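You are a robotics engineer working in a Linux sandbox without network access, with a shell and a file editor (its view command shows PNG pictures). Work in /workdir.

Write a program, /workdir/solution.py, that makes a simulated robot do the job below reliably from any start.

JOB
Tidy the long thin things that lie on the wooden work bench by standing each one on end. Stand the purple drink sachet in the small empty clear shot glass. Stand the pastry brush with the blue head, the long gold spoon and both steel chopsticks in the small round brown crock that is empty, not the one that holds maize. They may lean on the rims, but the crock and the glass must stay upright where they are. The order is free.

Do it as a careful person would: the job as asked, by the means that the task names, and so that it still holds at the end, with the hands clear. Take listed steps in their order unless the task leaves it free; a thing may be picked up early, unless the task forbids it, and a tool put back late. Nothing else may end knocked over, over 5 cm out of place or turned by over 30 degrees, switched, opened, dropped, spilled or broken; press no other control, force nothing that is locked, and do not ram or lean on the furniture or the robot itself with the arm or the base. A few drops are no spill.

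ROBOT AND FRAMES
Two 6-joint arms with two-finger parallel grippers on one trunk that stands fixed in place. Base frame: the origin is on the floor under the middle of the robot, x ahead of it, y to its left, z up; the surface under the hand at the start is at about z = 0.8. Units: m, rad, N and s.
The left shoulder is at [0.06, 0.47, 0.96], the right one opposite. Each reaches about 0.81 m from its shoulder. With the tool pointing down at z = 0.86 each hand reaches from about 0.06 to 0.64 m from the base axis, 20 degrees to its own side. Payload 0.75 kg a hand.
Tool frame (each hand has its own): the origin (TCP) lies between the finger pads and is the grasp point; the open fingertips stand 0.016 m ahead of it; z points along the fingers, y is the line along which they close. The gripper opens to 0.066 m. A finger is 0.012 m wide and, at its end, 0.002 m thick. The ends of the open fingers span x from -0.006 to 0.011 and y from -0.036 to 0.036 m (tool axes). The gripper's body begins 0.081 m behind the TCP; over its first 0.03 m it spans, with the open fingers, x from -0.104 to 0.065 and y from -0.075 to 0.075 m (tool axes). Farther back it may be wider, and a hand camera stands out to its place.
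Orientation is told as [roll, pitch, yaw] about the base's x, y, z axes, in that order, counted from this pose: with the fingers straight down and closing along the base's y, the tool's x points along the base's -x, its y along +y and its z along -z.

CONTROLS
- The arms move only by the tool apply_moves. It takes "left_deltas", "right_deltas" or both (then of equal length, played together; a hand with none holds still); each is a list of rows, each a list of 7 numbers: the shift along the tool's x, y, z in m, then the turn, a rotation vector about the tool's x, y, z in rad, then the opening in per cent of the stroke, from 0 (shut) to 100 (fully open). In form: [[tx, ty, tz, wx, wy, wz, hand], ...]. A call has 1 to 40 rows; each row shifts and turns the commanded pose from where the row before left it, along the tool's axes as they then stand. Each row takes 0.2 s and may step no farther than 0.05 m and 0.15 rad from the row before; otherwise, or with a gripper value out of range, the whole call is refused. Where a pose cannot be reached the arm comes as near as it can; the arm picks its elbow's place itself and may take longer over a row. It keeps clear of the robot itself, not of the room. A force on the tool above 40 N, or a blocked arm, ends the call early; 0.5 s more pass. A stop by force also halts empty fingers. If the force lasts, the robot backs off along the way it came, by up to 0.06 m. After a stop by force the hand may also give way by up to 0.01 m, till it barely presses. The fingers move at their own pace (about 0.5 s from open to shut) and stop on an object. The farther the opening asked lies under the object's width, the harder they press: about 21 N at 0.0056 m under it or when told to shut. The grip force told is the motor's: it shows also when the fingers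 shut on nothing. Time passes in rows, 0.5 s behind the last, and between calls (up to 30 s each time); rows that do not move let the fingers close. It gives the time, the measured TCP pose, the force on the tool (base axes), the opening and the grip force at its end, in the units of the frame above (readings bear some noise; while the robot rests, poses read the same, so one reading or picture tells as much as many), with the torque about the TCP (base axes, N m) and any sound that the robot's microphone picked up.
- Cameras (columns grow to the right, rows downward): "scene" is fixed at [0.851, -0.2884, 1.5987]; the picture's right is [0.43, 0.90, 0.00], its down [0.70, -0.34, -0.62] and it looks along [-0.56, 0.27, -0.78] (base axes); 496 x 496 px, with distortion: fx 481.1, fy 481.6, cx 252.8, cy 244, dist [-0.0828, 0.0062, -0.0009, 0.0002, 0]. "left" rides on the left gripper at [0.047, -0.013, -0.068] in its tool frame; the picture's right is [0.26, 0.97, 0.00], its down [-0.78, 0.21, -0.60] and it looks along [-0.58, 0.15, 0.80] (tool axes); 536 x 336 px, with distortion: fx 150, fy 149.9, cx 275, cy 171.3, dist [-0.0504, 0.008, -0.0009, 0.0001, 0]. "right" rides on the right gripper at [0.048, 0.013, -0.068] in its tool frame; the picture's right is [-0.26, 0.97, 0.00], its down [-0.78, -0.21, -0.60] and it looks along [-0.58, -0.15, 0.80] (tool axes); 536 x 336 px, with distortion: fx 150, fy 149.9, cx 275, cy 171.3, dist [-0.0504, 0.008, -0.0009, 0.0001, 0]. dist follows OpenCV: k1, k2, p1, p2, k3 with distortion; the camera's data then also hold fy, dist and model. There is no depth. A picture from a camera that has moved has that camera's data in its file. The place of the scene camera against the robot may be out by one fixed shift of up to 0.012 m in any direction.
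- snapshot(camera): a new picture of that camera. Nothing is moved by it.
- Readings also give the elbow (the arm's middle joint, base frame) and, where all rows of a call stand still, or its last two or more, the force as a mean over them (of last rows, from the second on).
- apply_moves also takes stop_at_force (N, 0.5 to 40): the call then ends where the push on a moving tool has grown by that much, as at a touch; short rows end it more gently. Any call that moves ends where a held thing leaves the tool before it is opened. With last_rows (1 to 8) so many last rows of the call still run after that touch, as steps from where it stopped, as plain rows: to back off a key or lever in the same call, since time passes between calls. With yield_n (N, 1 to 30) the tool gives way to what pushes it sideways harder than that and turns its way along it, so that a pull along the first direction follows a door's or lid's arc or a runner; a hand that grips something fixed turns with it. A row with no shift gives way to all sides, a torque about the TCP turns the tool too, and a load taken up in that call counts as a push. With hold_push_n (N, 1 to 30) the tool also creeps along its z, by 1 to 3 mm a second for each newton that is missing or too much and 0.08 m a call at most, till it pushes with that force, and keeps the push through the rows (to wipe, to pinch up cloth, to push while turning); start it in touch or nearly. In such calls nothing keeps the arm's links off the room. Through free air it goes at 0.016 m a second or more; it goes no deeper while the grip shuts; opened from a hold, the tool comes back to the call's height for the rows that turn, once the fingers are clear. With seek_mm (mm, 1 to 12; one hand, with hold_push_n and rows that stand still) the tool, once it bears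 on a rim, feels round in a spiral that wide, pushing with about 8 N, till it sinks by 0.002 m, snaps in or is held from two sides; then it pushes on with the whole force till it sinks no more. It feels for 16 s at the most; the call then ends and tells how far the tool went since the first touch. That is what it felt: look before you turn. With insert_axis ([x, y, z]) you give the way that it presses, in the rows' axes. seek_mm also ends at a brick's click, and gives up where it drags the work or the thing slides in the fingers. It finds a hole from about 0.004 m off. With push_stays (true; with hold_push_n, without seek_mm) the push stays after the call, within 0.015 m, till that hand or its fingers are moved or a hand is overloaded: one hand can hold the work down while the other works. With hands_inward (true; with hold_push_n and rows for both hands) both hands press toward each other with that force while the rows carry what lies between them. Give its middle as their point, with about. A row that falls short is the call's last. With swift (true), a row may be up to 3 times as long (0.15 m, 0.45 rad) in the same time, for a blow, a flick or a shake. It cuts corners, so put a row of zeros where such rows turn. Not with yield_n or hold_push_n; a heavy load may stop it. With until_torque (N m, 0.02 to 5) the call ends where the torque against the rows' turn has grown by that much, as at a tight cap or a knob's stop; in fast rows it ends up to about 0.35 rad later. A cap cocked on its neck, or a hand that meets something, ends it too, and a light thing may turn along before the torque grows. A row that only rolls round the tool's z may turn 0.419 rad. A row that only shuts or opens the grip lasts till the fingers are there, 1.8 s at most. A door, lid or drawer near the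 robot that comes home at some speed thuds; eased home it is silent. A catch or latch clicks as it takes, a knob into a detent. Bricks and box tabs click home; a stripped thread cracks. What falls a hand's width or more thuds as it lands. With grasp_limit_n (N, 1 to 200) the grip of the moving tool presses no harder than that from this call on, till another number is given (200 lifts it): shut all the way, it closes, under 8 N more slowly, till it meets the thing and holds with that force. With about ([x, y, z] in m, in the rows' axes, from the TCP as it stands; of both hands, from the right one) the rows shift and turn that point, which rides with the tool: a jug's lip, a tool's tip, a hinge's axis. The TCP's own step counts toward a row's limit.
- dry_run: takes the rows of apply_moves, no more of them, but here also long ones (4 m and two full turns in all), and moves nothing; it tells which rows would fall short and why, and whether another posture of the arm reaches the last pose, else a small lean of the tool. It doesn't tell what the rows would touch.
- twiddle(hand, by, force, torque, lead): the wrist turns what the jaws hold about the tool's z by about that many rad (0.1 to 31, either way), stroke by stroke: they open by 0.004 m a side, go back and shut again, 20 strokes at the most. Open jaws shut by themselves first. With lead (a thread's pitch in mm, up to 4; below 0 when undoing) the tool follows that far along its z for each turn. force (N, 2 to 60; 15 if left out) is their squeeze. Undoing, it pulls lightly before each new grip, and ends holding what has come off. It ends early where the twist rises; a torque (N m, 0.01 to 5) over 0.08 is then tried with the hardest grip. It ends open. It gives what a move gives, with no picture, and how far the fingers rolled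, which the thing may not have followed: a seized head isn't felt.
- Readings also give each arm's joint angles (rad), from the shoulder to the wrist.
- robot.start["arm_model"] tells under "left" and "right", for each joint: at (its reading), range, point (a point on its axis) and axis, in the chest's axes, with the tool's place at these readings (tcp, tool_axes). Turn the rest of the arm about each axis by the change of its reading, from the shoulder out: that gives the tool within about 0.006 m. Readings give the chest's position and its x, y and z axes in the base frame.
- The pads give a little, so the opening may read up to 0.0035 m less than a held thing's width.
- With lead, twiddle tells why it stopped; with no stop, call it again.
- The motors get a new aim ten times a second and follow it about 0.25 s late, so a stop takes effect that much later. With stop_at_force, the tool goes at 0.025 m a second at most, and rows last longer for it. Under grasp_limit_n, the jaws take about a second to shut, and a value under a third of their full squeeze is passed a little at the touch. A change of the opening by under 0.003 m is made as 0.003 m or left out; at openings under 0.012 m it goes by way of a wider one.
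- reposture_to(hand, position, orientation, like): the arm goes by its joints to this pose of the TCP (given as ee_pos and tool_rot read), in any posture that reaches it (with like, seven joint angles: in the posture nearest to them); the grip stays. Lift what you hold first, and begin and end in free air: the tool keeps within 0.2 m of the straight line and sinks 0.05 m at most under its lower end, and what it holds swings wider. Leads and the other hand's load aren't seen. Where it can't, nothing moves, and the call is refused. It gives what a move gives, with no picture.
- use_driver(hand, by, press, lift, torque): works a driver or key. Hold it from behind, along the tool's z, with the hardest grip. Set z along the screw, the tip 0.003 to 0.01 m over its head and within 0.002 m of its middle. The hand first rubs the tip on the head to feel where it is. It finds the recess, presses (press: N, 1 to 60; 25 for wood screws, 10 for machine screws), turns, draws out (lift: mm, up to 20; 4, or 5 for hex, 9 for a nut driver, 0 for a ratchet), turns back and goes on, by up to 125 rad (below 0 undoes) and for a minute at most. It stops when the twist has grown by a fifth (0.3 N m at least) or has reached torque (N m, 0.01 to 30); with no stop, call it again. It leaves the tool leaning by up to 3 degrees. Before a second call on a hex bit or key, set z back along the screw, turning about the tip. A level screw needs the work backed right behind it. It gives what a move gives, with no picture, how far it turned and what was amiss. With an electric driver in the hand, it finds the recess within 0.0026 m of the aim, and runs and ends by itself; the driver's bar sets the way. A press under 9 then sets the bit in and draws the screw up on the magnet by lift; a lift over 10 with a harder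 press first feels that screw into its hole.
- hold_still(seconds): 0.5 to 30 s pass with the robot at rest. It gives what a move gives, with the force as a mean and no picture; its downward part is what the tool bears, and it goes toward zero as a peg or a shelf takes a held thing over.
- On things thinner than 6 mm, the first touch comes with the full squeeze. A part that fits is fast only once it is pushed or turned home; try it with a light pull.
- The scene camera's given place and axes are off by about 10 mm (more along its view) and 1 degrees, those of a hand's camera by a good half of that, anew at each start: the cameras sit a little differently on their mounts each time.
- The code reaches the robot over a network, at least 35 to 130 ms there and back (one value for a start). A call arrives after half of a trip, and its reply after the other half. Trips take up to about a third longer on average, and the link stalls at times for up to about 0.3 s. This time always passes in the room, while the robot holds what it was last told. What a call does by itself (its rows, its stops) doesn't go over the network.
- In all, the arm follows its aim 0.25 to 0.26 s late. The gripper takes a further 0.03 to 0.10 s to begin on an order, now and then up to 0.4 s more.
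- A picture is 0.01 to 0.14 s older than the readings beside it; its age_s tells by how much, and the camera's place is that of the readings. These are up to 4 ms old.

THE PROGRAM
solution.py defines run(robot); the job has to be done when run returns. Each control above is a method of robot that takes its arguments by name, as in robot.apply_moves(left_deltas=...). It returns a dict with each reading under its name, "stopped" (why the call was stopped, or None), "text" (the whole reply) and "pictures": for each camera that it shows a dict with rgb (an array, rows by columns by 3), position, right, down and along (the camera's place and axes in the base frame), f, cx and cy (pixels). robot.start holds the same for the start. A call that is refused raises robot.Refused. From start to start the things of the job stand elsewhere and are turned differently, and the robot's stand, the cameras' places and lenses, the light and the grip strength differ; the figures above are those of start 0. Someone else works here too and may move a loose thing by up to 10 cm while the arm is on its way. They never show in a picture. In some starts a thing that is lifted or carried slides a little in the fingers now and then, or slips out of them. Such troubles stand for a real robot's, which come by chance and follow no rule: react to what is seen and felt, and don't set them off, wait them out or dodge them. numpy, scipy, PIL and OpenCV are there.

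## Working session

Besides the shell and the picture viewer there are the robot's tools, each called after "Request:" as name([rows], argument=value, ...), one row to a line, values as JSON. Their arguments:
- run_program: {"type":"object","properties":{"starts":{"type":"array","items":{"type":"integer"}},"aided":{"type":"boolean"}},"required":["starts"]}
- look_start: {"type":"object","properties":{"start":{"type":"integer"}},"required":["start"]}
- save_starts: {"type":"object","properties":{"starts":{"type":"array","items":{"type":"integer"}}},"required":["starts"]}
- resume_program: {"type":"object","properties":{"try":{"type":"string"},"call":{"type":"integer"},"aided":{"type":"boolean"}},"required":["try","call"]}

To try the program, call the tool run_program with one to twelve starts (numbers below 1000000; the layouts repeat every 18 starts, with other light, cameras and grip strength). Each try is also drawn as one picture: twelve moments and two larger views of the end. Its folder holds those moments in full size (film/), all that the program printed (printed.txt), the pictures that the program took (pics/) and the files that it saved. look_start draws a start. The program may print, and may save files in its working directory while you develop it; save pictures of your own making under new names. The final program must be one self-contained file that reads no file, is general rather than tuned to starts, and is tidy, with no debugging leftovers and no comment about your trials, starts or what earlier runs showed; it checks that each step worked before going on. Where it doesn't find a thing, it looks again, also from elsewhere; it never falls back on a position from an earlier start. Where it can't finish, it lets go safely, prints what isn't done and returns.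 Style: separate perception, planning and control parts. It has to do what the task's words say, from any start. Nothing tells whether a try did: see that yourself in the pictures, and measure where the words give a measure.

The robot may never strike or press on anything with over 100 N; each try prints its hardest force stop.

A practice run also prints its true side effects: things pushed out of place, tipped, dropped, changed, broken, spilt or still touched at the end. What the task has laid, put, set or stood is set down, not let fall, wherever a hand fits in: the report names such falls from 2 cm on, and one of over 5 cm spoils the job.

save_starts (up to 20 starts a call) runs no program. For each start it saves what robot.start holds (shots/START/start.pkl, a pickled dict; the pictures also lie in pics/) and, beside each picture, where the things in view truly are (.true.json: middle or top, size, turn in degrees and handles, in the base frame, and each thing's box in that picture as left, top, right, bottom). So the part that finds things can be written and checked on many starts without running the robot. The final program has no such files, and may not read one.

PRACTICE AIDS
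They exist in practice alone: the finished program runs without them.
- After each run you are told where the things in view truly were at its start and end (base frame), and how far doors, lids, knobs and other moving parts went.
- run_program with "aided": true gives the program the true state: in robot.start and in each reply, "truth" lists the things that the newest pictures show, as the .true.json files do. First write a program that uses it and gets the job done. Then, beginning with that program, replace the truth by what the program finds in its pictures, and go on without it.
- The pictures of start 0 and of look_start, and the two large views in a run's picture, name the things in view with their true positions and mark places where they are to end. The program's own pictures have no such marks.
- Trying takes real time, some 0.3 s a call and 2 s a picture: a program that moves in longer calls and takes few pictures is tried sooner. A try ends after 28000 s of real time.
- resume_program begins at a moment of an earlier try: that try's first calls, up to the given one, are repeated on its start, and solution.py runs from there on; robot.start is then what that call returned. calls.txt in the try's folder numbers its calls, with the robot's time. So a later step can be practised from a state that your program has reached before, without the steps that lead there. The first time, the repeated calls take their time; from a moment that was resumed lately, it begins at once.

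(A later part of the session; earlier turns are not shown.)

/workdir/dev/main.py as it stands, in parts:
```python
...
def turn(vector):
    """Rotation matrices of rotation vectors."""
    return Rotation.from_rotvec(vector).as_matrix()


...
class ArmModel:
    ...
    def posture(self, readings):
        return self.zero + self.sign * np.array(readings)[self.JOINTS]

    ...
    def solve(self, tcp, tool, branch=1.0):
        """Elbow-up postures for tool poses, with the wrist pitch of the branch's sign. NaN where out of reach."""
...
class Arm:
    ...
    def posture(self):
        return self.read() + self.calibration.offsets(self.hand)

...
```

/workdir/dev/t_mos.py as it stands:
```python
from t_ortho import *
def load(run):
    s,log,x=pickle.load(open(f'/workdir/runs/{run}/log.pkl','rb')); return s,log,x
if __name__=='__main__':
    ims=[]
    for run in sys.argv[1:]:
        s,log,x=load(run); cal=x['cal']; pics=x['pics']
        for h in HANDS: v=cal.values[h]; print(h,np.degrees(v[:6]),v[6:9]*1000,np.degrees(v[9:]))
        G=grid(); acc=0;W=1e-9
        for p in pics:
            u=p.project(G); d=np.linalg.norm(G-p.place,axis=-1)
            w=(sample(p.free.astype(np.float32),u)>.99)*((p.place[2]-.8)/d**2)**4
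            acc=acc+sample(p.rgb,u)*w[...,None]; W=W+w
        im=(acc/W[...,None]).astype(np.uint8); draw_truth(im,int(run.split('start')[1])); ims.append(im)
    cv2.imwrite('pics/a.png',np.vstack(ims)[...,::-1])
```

View /workdir/pics/a.png

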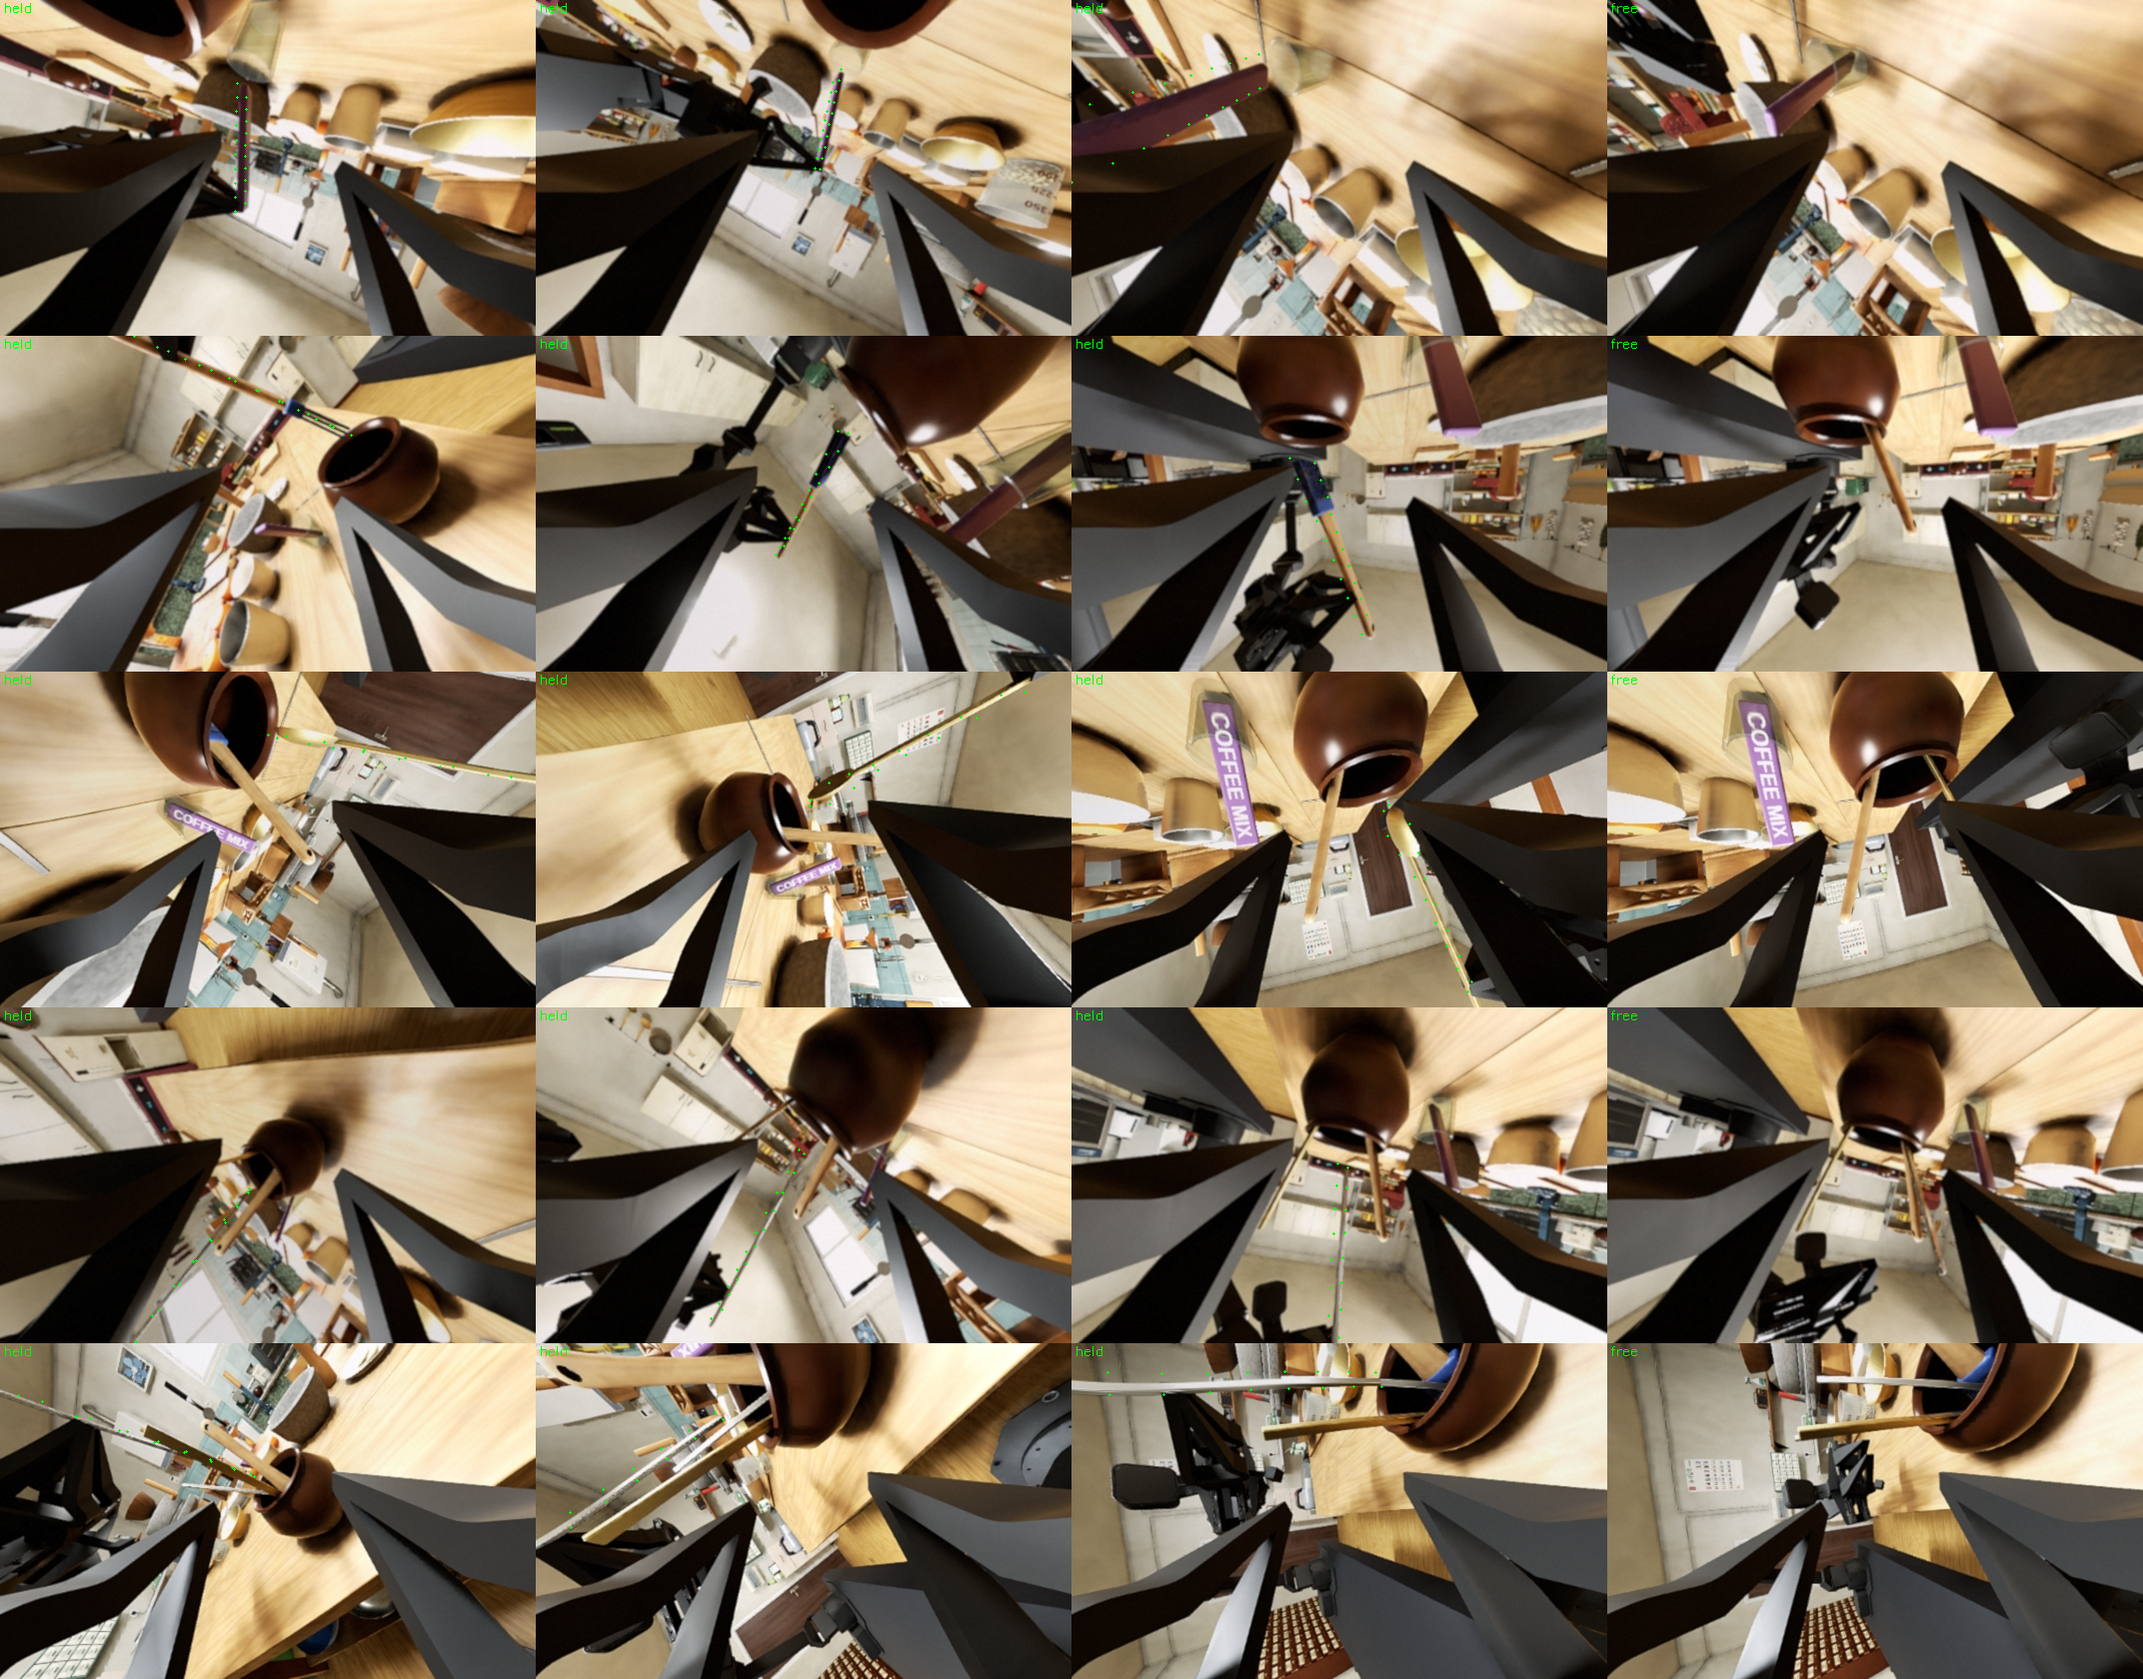

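View /workdir/pics/b.png

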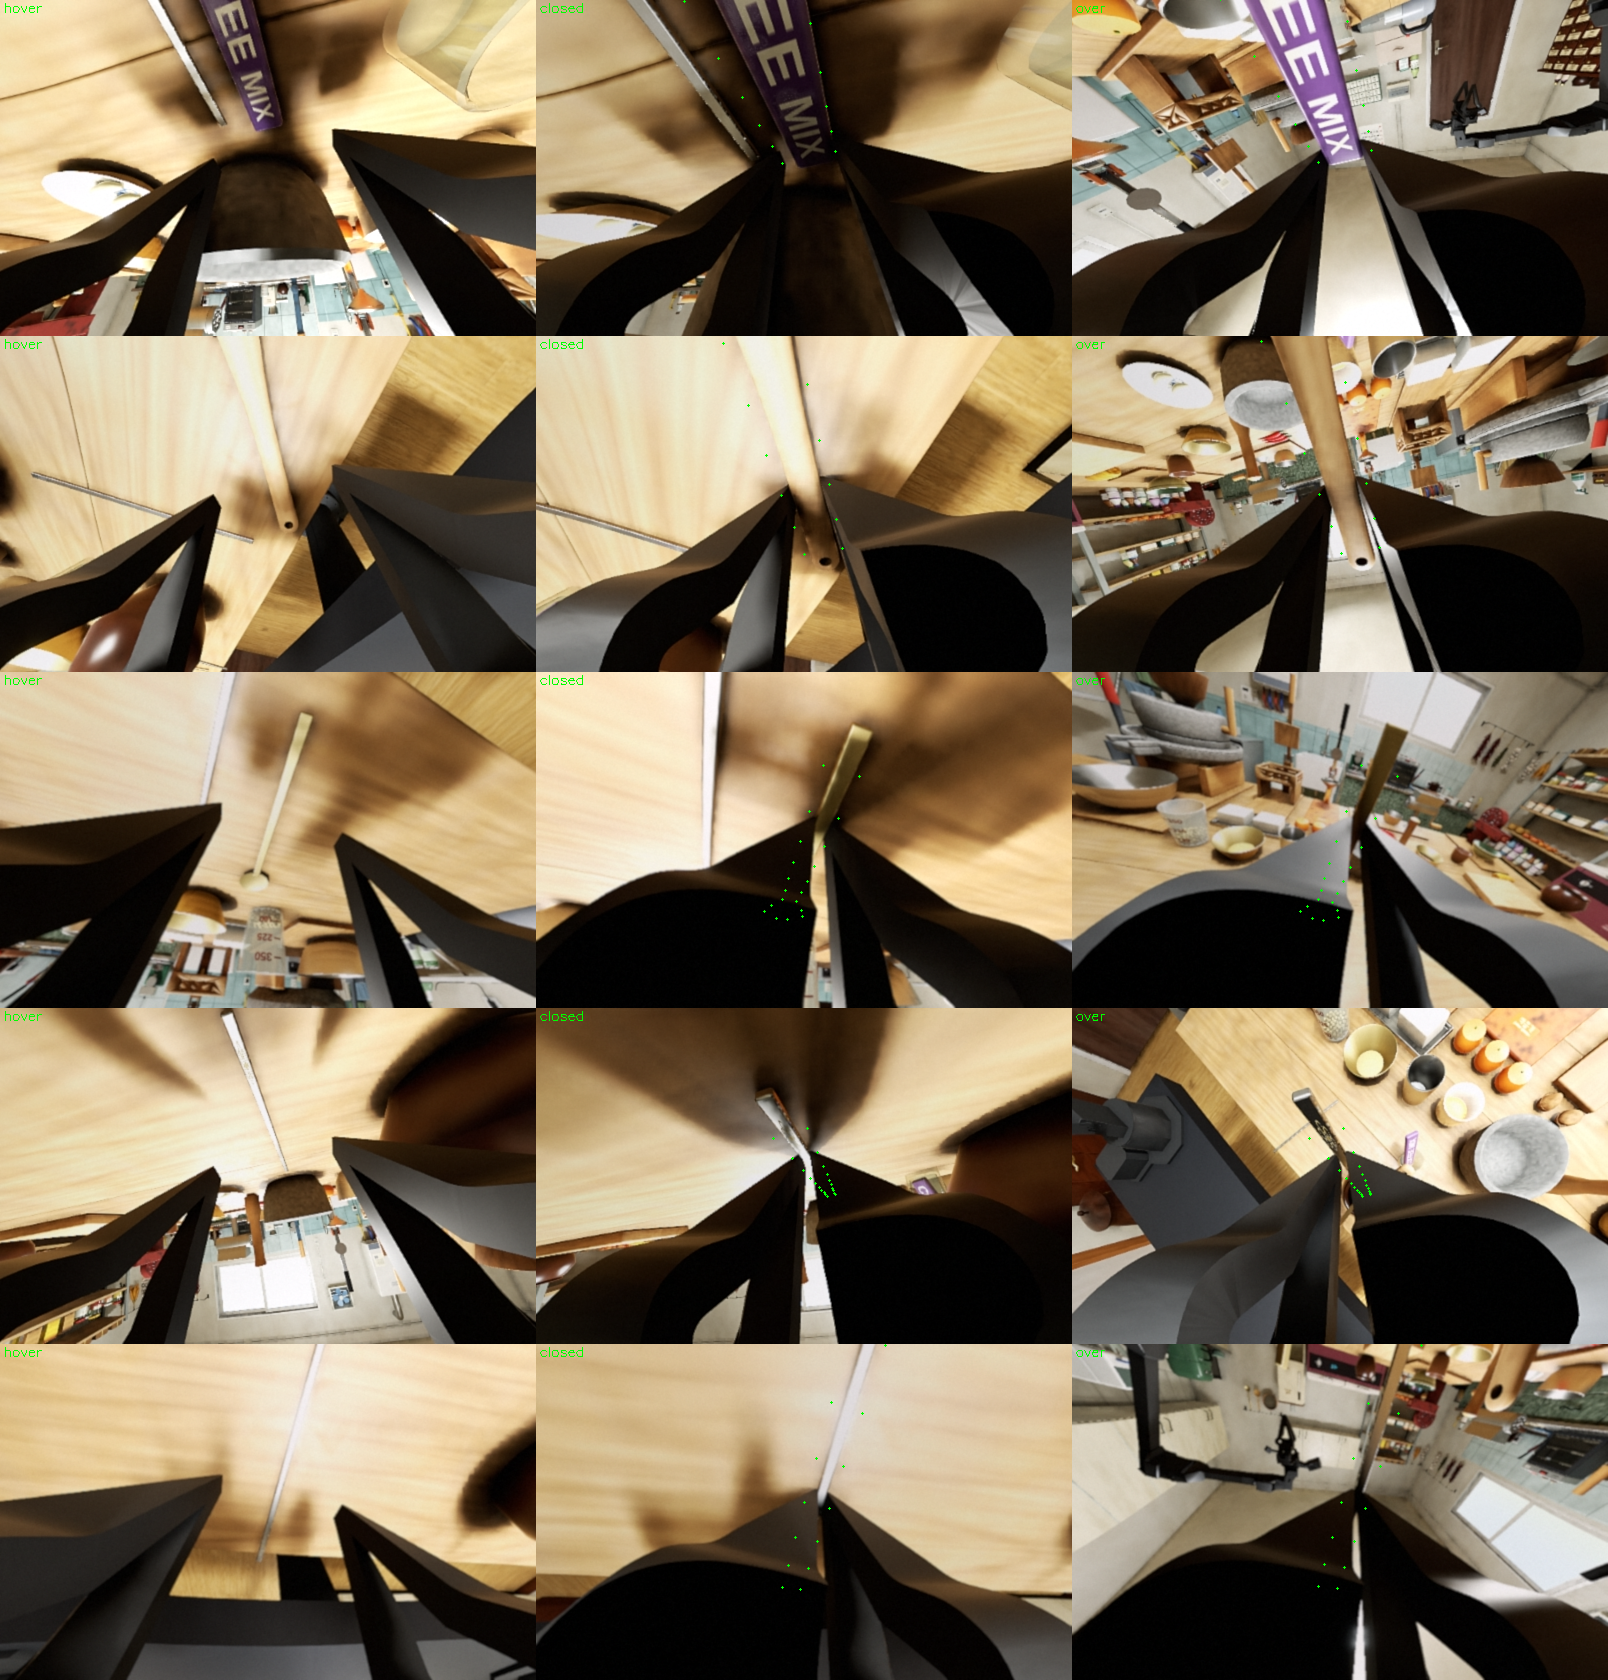

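```bash
cd /workdir; ls -l --time-style=full-iso runs/006_start0 runs/006_start1 runs/007_start0 | cut -c24-120; python3 - <<'E'
import os,glob,pickle,numpy as np
s,log,x=pickle.load(open('runs/007_start0/log.pkl','rb')) if 0 else (None,None,None)
fs=sorted(glob.glob('runs/007_start0/pics/*.png')); print(len(fs)); t=np.array([os.path.getmtime(f) for f in fs]); print([(os.path.basename(f)[:-4],round(a-t[0])) for f,a in zip(fs,t)])
E
python3 - <<'E'
import sys; sys.path.insert(0,'/workdir/dev')
from t_mos import *
s,log,x=load('007_start0'); t=0;o=[]
for n,k,r in log:
    if n=='snapshot': o.append('S'+k['camera'][0])
    elif 'time' in r:
        rows=len(k.get('left_deltas',k.get('right_deltas',[]))); o.append('%d:%.1f'%(rows,r['time']-t)); t=r['time']
print(' '.join(o))
E
```

```text
t      939 1970-01-01 00:00:00.000000000 +0000 calls.txt
t     4096 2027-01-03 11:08:18.873018147 +0000 film
t  1241157 1970-01-01 00:00:00.000000000 +0000 film.png
t 29418005 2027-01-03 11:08:08.161017695 +0000 log.pkl
t     4096 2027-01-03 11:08:01.889501455 +0000 pics
t        5 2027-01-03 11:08:08.153017695 +0000 printed.txt
t      316 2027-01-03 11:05:06.521953662 +0000 solution.py



t      939 1970-01-01 00:00:00.000000000 +0000 calls.txt
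t     4096 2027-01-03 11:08:20.753018226 +0000 film
t  1326585 1970-01-01 00:00:00.000000000 +0000 film.png
t 29412313 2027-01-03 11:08:10.493017793 +0000 log.pkl
t     4096 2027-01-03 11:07:57.040180476 +0000 pics
t        5 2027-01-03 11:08:10.481017793 +0000 printed.txt
t      316 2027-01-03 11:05:06.517010034 +0000 solution.py



t      7112 1970-01-01 00:00:00.000000000 +0000 calls.txt
t      4096 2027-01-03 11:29:43.725072340 +0000 film
t   1290809 1970-01-01 00:00:00.000000000 +0000 film.png
t 125188009 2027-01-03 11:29:22.545071446 +0000 log.pkl
t     12288 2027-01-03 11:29:22.421649132 +0000 pics
t      3225 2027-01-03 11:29:22.433071442 +0000 printed.txt
t      4200 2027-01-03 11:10:02.506443537 +0000 solution.py
109
[('000_left', 0), ('000_right', 0), ('000_scene', 0), ('007_right', 0), ('009_right', 0), ('012_right', 0), ('014_right', 0), ('017_right', 0), ('020_right', 0), ('022_right', 0), ('025_right', 0), ('027_right', 0), ('030_right', 0), ('035_left', 0), ('037_left', 0), ('040_left', 0), ('042_left', 0), ('045_left', 0), ('048_left', 0), ('050_left', 0), ('053_left', 0), ('055_left', 0), ('058_left', 0), ('063_right', 0), ('065_right', 0), ('068_right', 0), ('072_left', 0), ('074_left', 0), ('077_left', 0), ('081_right', 0), ('083_right', 0), ('085_right', 0), ('104_right', 0), ('106_scene', 0), ('107_right', 0), ('111_scene', 0), ('112_right', 0), ('114_left', 0), ('116_left', 0), ('119_left', 0), ('124_scene', 0), ('125_left', 0), ('128_scene', 0), ('129_left', 0), ('132_right', 0), ('135_right', 0), ('137_right', 0), ('156_right', 0), ('158_scene', 0), ('159_right', 0), ('165_scene', 0), ('166_right', 0), ('168_left', 0), ('170_left', 0), ('172_left', 0), ('180_scene', 0), ('181_left', 0), ('184_scene', 0), ('185_left', 0), ('190_left', 0), ('192_left',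 0), ('194_left', 0), ('207_left', 0), ('209_scene', 0), ('210_left', 0), ('218_scene', 0), ('219_left', 0), ('221_right', 0), ('223_right', 0), ('225_right', 0), ('233_scene', 0), ('234_right', 0), ('237_scene', 0), ('238_right', 0), ('242_right', 0), ('245_right', 0), ('247_right', 0), ('264_right', 0), ('266_scene', 0), ('267_right', 0), ('274_scene', 0), ('275_right', 0), ('277_left', 0), ('279_left', 0), ('281_left', 0), ('289_scene', 0), ('290_left', 0), ('293_scene', 0), ('294_left', 0), ('298_left', 0), ('300_left', 0), ('303_left', 0), ('319_left', 0), ('321_scene', 0), ('322_left', 0), ('328_scene', 0), ('329_left', 0), ('331_right', 0), ('333_right', 0), ('335_right', 0), ('342_scene', 0), ('343_right', 0), ('346_scene', 0), ('347_right', 0), ('350_scene', 0), ('351_scene', 0), ('352_scene', 0), ('353_scene', 0), ('354_scene', 0)]
0:1.4 16:3.8 0:0.8 32:7.0 Sr 13:3.2 Sr 10:2.7 Sr 12:3.0 Sr 10:2.7 Sr 20:5.2 Sr 9:2.4 Sr 11:2.9 Sr 18:4.5 Sr 12:3.0 Sr 22:5.2 32:7.1 Sl 13:3.3 Sl 10:2.7 Sl 12:3.1 Sl 10:2.6 Sl 20:5.2 Sl 9:2.5 Sl 11:2.8 Sl 18:4.3 Sl 12:3.0 Sl 22:5.1 17:11.3 Sr 14:3.4 Sr 12:3.6 Sr 17:4.0 19:4.5 Sl 13:3.3 Sl 16:3.8 Sl 19:4.5 15:3.8 Sr 6:1.9 Sr 7:2.0 Sr 4:1.5 3:1.2 3:1.1 3:1.2 4:1.4 3:1.2 3:1.1 3:1.2 3:1.2 3:1.2 3:1.2 3:1.1 3:1.2 3:6.5 3:1.2 Sr 7:2.0 Ss Sr 38:9.0 3:1.2 Ss Sr 21:5.1 Sl 8:2.8 Sl 12:3.7 Sl 5:1.7 6:1.9 5:1.6 3:1.1 Ss Sl 3:1.6 9:2.4 Ss Sl 19:4.5 16:4.6 Sr 8:2.2 Sr 15:3.7 Sr 4:1.5 3:1.1 3:1.2 3:1.2 5:1.6 3:1.1 3:1.2 3:1.2 3:1.2 3:1.2 3:1.1 3:1.2 3:1.2 3:1.2 3:1.3 3:1.2 Sr 7:2.0 Ss Sr 40:9.7 1:0.8 3:1.2 3:1.1 Ss Sr 17:4.3 Sl 15:3.7 Sl 10:2.7 Sl 6:1.9 3:1.2 3:1.2 3:1.1 8:2.2 8:2.2 Ss Sl 3:1.9 9:2.4 Ss Sl 21:4.9 17:5.1 18:4.3 Sl 6:1.8 Sl 16:3.9 Sl 4:1.4 5:1.6 3:1.3 3:1.1 3:1.2 3:1.2 3:1.2 3:1.2 3:1.1 3:1.4 3:1.2 Sl 7:2.0 Ss Sl 40:9.5 13:3.2 3:1.1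 3:1.2 3:1.2 3:1.2 Ss Sl 14:3.7 Sr 10:3.2 Sr 18:4.9 Sr 6:1.8 8:2.2 3:1.2 3:1.2 8:2.1 3:1.2 Ss Sr 3:1.4 9:2.4 Ss Sr 18:4.4 29:7.6 14:3.5 Sr 8:2.9 Sr 20:5.3 Sr 5:1.6 3:1.2 3:1.2 3:1.2 7:1.9 3:1.2 3:1.2 3:1.2 4:1.4 3:1.1 3:1.2 3:1.2 3:1.3 3:1.4 3:1.1 Sr 11:2.9 Ss Sr 40:9.5 1:0.8 3:1.2 3:1.2 3:1.2 3:1.2 Ss Sr 17:4.4 Sl 17:4.9 Sl 11:2.8 Sl 7:2.1 8:2.2 3:1.1 3:1.2 3:1.2 8:2.2 Ss Sl 3:1.9 9:2.4 Ss Sl 18:4.3 22:5.8 17:4.1 Sl 4:1.5 Sl 40:8.6 Sl 4:1.5 3:1.2 3:1.1 3:1.2 5:1.6 3:1.2 3:1.2 3:1.1 3:1.2 3:1.2 3:1.2 3:1.1 3:1.2 3:1.4 3:1.1 Sl 7:2.1 Ss Sl 40:9.5 3:1.1 3:1.2 3:1.2 3:1.2 Ss Sl 23:6.2 Sr 11:3.4 Sr 11:3.6 Sr 6:1.8 3:1.2 3:1.2 9:2.4 8:2.1 3:1.2 Ss Sr 3:2.4 9:2.4 Ss Sr 28:6.9 26:5.8 Ss Ss Ss Ss Ss
```

```bash
cd /workdir; cat > dev/t_track.py <<'E'
from t_mos import *
np.set_printoptions(precision=1,suppress=True,linewidth=200,floatmode='fixed',sign=' ')
s,log,x=load(sys.argv[1]); arms=x['cal'].arms; cmd={}; prev={}
a0,a1=int(sys.argv[2]),int(sys.argv[3])
for i,(n,k,r) in enumerate(log):
    if n=='reposture_to': h=k['hand']; cmd[h]=(np.array(k['position']),Rotation.from_euler('xyz',k['orientation']).as_matrix()@TOOL_DOWN); rows=[]
    elif n=='apply_moves':
        h='left' if 'left_deltas' in k else 'right'; p,R=cmd[h]; rows=k[h+'_deltas']
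        for w in rows: p=p+R@w[:3]; R=R@turn(w[3:6])
        cmd[h]=(p,R)
    else: continue
    c=arms[h].solve(*cmd[h]); q=arms[h].posture(r[h+'_joint angles'])
    if h in prev and a0<=i<a1:
        f=lambda v:' '.join('%5.0f'%(1000*a) for a in np.clip(v,-.999,.999))
        print('%3d %s %2d dcmd %s | dq %s | lead %s'%(i,h[0],len(rows),f(c-prev[h][0]),f(q-prev[h][1]),f(c-q)))
    prev[h]=(c,q)
E
python3 dev/t_track.py 007_start0 60 165
```

```text
 61 r  6 dcmd  -124  -297   549   180  -376  -606 | dq  -115  -241   498   178  -356  -590 | lead    -4   -46     4     8    -5    -6
 63 r  7 dcmd   258   158  -221  -601  -266   452 | dq   251   118  -199  -587  -269   444 | lead     2    -6   -18    -6    -2     2
 65 r  4 dcmd    -7    16    53    -8   -47     4 | dq     0    16    35    -8   -45     5 | lead    -4    -6     1    -6    -4     2
 66 r  3 dcmd    -2   -42   -20    -1    -2    -6 | dq    -5     0   -16    -2     5    -7 | lead    -1   -48    -4    -5   -11     3
 67 r  3 dcmd     7    -3    19     8    -5     5 | dq     5    -3    12     0   -10     9 | lead     1   -48     3     3    -6    -1
 68 r  3 dcmd    -3     0     2     3    14    -8 | dq     0     0    11     3     0     0 | lead    -2   -48    -6     2     8    -9
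 69 r  4 dcmd    -1    66     8   -13   -50    12 | dq     0    22     3    -7   -37     7 | lead    -2    -4    -1    -4    -5    -4
 70 r  3 dcmd    -1     1     3     8    12    -8 | dq     0     4     5    -1    -2     0 | lead    -3    -7    -2     5     9   -12
 71 r  3 dcmd    -1   -44   -13     0     2    -3 | dq     0     0     0     5    13   -11 | lead    -5   -50   -15     0    -2    -4
 72 r  3 dcmd    -1    -2    -5    -7   -13     8 | dq    -2    -2    -8    -4    -6     7 | lead    -4   -51   -12    -2    -8    -3
 73 r  3 dcmd     1    49    20     1   -12     2 | dq     0     4    10     2   -19     0 | lead    -3    -5    -2    -4    -2    -1
 74 r  3 dcmd     0     2     1    -0    -3     1 | dq     0     0     7     0    -5     0 | lead    -3    -3    -8    -4     0    -0
 75 r  3 dcmd     0     2     1    -0    -3     1 | dq    -3     1     0     0    -4    -2 | lead    -0    -2    -7    -4     1     2
 76 r  3 dcmd     0     2     1    -0    -3     1 | dq     0     4     0     0    -3    -1 | lead    -0    -3    -6    -5     1     4
 77 r  3 dcmd     0     2     1    -0    -3     1 | dq     0     0     0     0     0     0 | lead    -0    -1    -5    -5    -3     4
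 78 r  3 dcmd     0     0     0     0     0     0 | dq    -2     0     2   -10     2     7 | lead     2    -1    -7     5    -5    -3
 79 r  3 dcmd     0     0     0     0     0     0 | dq     0     0     0     1     0     0 | lead     2    -1    -7     4    -5    -3
 81 r  7 dcmd     5  -107   -57    13   116   -20 | dq     5   -56   -47    16   106   -18 | lead     2   -52   -17     1     5    -5
 84 r 38 dcmd  -116   -79   441   999   -46  -999 | dq  -117  -127   440   999   -52  -999 | lead     3    -4   -16     9    11    -5
 85 r  3 dcmd     1     3    13     3     5    -0 | dq     2     5     0     5     8    -4 | lead     2    -6    -3     7     9    -1
 88 l 21 dcmd  -999   983  -393   999  -999  -999 | dq  -999   965  -361   999  -999  -999 | lead    -8    -1   -24     0    -4    -2
 90 l  8 dcmd  -167   -22  -236  -249   375   -71 | dq  -173    14  -239  -258   367   -64 | lead    -2   -37   -21     9     4    -9
 92 l 12 dcmd   478   204  -176  -999    80   999 | dq   473   183  -197  -999    91   999 | lead     3   -15    -0   -11    -7     6
 94 r  5 dcmd    -5    32     7    20    16   -39 | dq    -2    31     8    21    18   -45 | lead    -1    -6    -4     7     7     5
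 95 r  6 dcmd     4    57    -2    31    24   -58 | dq     4    56     7    37    21   -61 | lead    -1    -5   -14     0    10     8
 96 r  5 dcmd    -6    54   -13    19    25   -46 | dq    -4    51   -10    17    30   -35 | lead    -3    -1   -16     2     4    -3
 97 r  3 dcmd     4     3    -1     0   -13    -6 | dq     2     3    -4     2    -4    -2 | lead    -1    -2   -13     1    -4    -8
100 r  3 dcmd     0     0     0     0     0     0 | dq     0     2     0     0    -9    -8 | lead    -1    -4   -13     1     5     0
101 r  9 dcmd   -91  -122   164   -43    99   -51 | dq   -84   -80   152   -35    89   -55 | lead    -8   -45    -1    -8    14     4
104 l 19 dcmd   787  -999   808   450   889   610 | dq   789  -999   799   442   881   616 | lead     1   -25     9    -3     1     1
105 r 16 dcmd   -41  -664   595  -999  -748   999 | dq   -43  -678   597  -999  -745   999 | lead    -6   -31    -3    -4    11     3
107 r  8 dcmd   261    42  -177  -404   330   902 | dq   251    13  -162  -405   335   899 | lead     4    -2   -17    -4     6     6
109 r 15 dcmd    74   115   -13   -43   151  -999 | dq    77   115   -16   -47   152  -999 | lead     1    -2   -14     0     5    -9
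111 r  4 dcmd   -10    45    35   -11   -76    25 | dq     0    50    19    -7   -70    17 | lead    -8    -7     2    -4    -2    -1
112 r  3 dcmd    -2   -29     2    -2     9   -13 | dq    -4     2     0    -5     4    -3 | lead    -7   -38     4    -0     3   -11
113 r  3 dcmd     8    -7     2     2    -7    -4 | dq     0   -12     6    -2    -4    -2 | lead     1   -33    -0     4     0   -13
114 r  3 dcmd     2    30   -18     5     5    -2 | dq     2     3   -11    10     7   -19 | lead     1    -6    -7    -1    -1     3
115 r  5 dcmd    -4    44    28   -18   -58    32 | dq    -2    37    19   -19   -54    35 | lead    -2     1     3    -0    -6     0
116 r  3 dcmd     4     6     2     1    -5     1 | dq     4     9     4    -1    -9     7 | lead    -2    -2     1     2    -1    -6
117 r  3 dcmd    -8   -34   -10     0     5    -5 | dq    -7    -2     0     0     0    -9 | lead    -3   -34    -9     2     3    -2
118 r  3 dcmd     5    -0    -2     2     3     1 | dq     3     0    -2     3     4     0 | lead    -0   -34    -9     1     3    -1
119 r  3 dcmd     1    42    12    -5   -17     7 | dq     2    11     2     0   -12     7 | lead    -1    -2     2    -5    -3    -1
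120 r  3 dcmd     0     4     1    -1    -5     2 | dq     2     5     0    -2    -2     2 | lead    -3    -3     3    -4    -6    -1
121 r  3 dcmd     0     4     1    -1    -5     2 | dq     0     3     0    -1    -4     0 | lead    -3    -3     4    -4    -6     0
122 r  3 dcmd     0     4     1    -1    -5     2 | dq     0     4     0     0    -3     0 | lead    -3    -3     5    -6    -8     2
123 r  3 dcmd     0     4     1    -1    -5     2 | dq     0     0     0    -2    -2     2 | lead    -3     1     6    -5   -11     2
124 r  3 dcmd    -0     4     1    -1    -5     2 | dq     0     0     0    -2    -2     5 | lead    -3     5     7    -4   -13    -1
125 r  3 dcmd     0     0     0     0     0     0 | dq     0    -2     1    -2    -1     2 | lead    -3     7     6    -2   -12    -3
126 r  3 dcmd     0     0     0     0     0     0 | dq     0     0     0     0     0     0 | lead    -3     7     6    -2   -12    -3
128 r  7 dcmd    -3  -151   -52    38   161   -56 | dq    -2  -112   -34    35   143   -56 | lead    -4   -32   -13     0     5    -3
131 r 40 dcmd   419   176  -670  -851   129   999 | dq   410   147  -662  -841   132   999 | lead     5    -3   -21   -10     2     6
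132 r  1 dcmd     3    12   -11    -8    -1    27 | dq     4    12   -10   -11    -1    32 | lead     4    -3   -22    -7     2     0
133 r  3 dcmd     4     6    -5    -2     7     1 | dq     5     9   -13    -1     7     3 | lead     2    -6   -14    -9     1    -1
134 r  3 dcmd    -4   -36    18    -2    -3    -2 | dq     0     2    -1     0     1    -7 | lead    -2   -44     4   -11    -3     3
137 l 17 dcmd  -678   999  -370  -999  -556   121 | dq  -676   999  -361  -999  -559   115 | lead    -1   -14    -0   -14     4     7
139 l 15 dcmd    25   308  -446   165   423   999 | dq    18   302  -436   157   416   999 | lead     6    -9   -11    -6    11     9
141 l 10 dcmd   -52   -87  -392   645  -230   198 | dq   -46   -43  -405   648  -217   197 | lead    -0   -52     2    -9    -2    10
143 r  6 dcmd    -3    56    74   -52   -43    95 | dq    -4    19    73   -49   -40    94 | lead    -1    -7     5   -13    -6     4
144 r  3 dcmd     6   -31     1    -3    -4     5 | dq     4     0     7    -7    -5    11 | lead     2   -38    -0    -9    -4    -2
145 r  3 dcmd    -2    -7   -20     9     5    -6 | dq     0     0   -11     2     0    -2 | lead    -0   -45    -9    -2     1    -6
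146 r  3 dcmd    -1    -1    15     2     2    -3 | dq     0     0     0    12     4   -12 | lead    -2   -46     6   -13    -1     3
147 r  8 dcmd    -1    90    90   -97   -59   160 | dq     0    50    89   -91   -56   153 | lead    -3    -6     7   -18    -4    10
148 r  8 dcmd    -1    61    55   -90   -34   145 | dq    -2    62    55   -92   -33   149 | lead    -1    -8     7   -16    -5     6
151 r  3 dcmd     0     0     0     0     0     0 | dq     0     0     0    -2     1     5 | lead    -1    -8     7   -14    -6     1
152 r  9 dcmd    94  -135    66    55    88   -17 | dq    91  -103    69    47    79   -16 | lead     2   -40     5    -6     3    -0
155 l 21 dcmd   708  -999   999   999   373  -999 | dq   700  -999   999   999   369  -999 | lead     7   -35    11    -1     2    -1
156 r 17 dcmd  -999  -703    97   999   722  -999 | dq  -999  -726   100   999   726  -999 | lead   -15   -17     2     3    -1   -16
157 l 18 dcmd  -957   940  -396   278  -431   917 | dq  -942   911  -371   272  -426   918 | lead    -8    -6   -13     5    -3    -2
159 l  6 dcmd   300  -128    71  -398  -167   128 | dq   286   -92    59  -382  -168   119 | lead     6   -42    -1   -11    -2     7
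161 l 16 dcmd  -233  -140   374   298  -255  -999 | dq  -222  -144   366   281  -249  -999 | lead    -5   -38     7     6    -8   -12
163 l  4 dcmd     3    74    23    11   -63   -21 | dq    -1    37    28    14   -67   -24 | lead    -1    -1     2     2    -3   -10
164 l  5 dcmd     9    38     9     7   -44   -13 | dq     3    40     9    10   -43   -21 | lead     4    -3     2    -0    -5    -2
```

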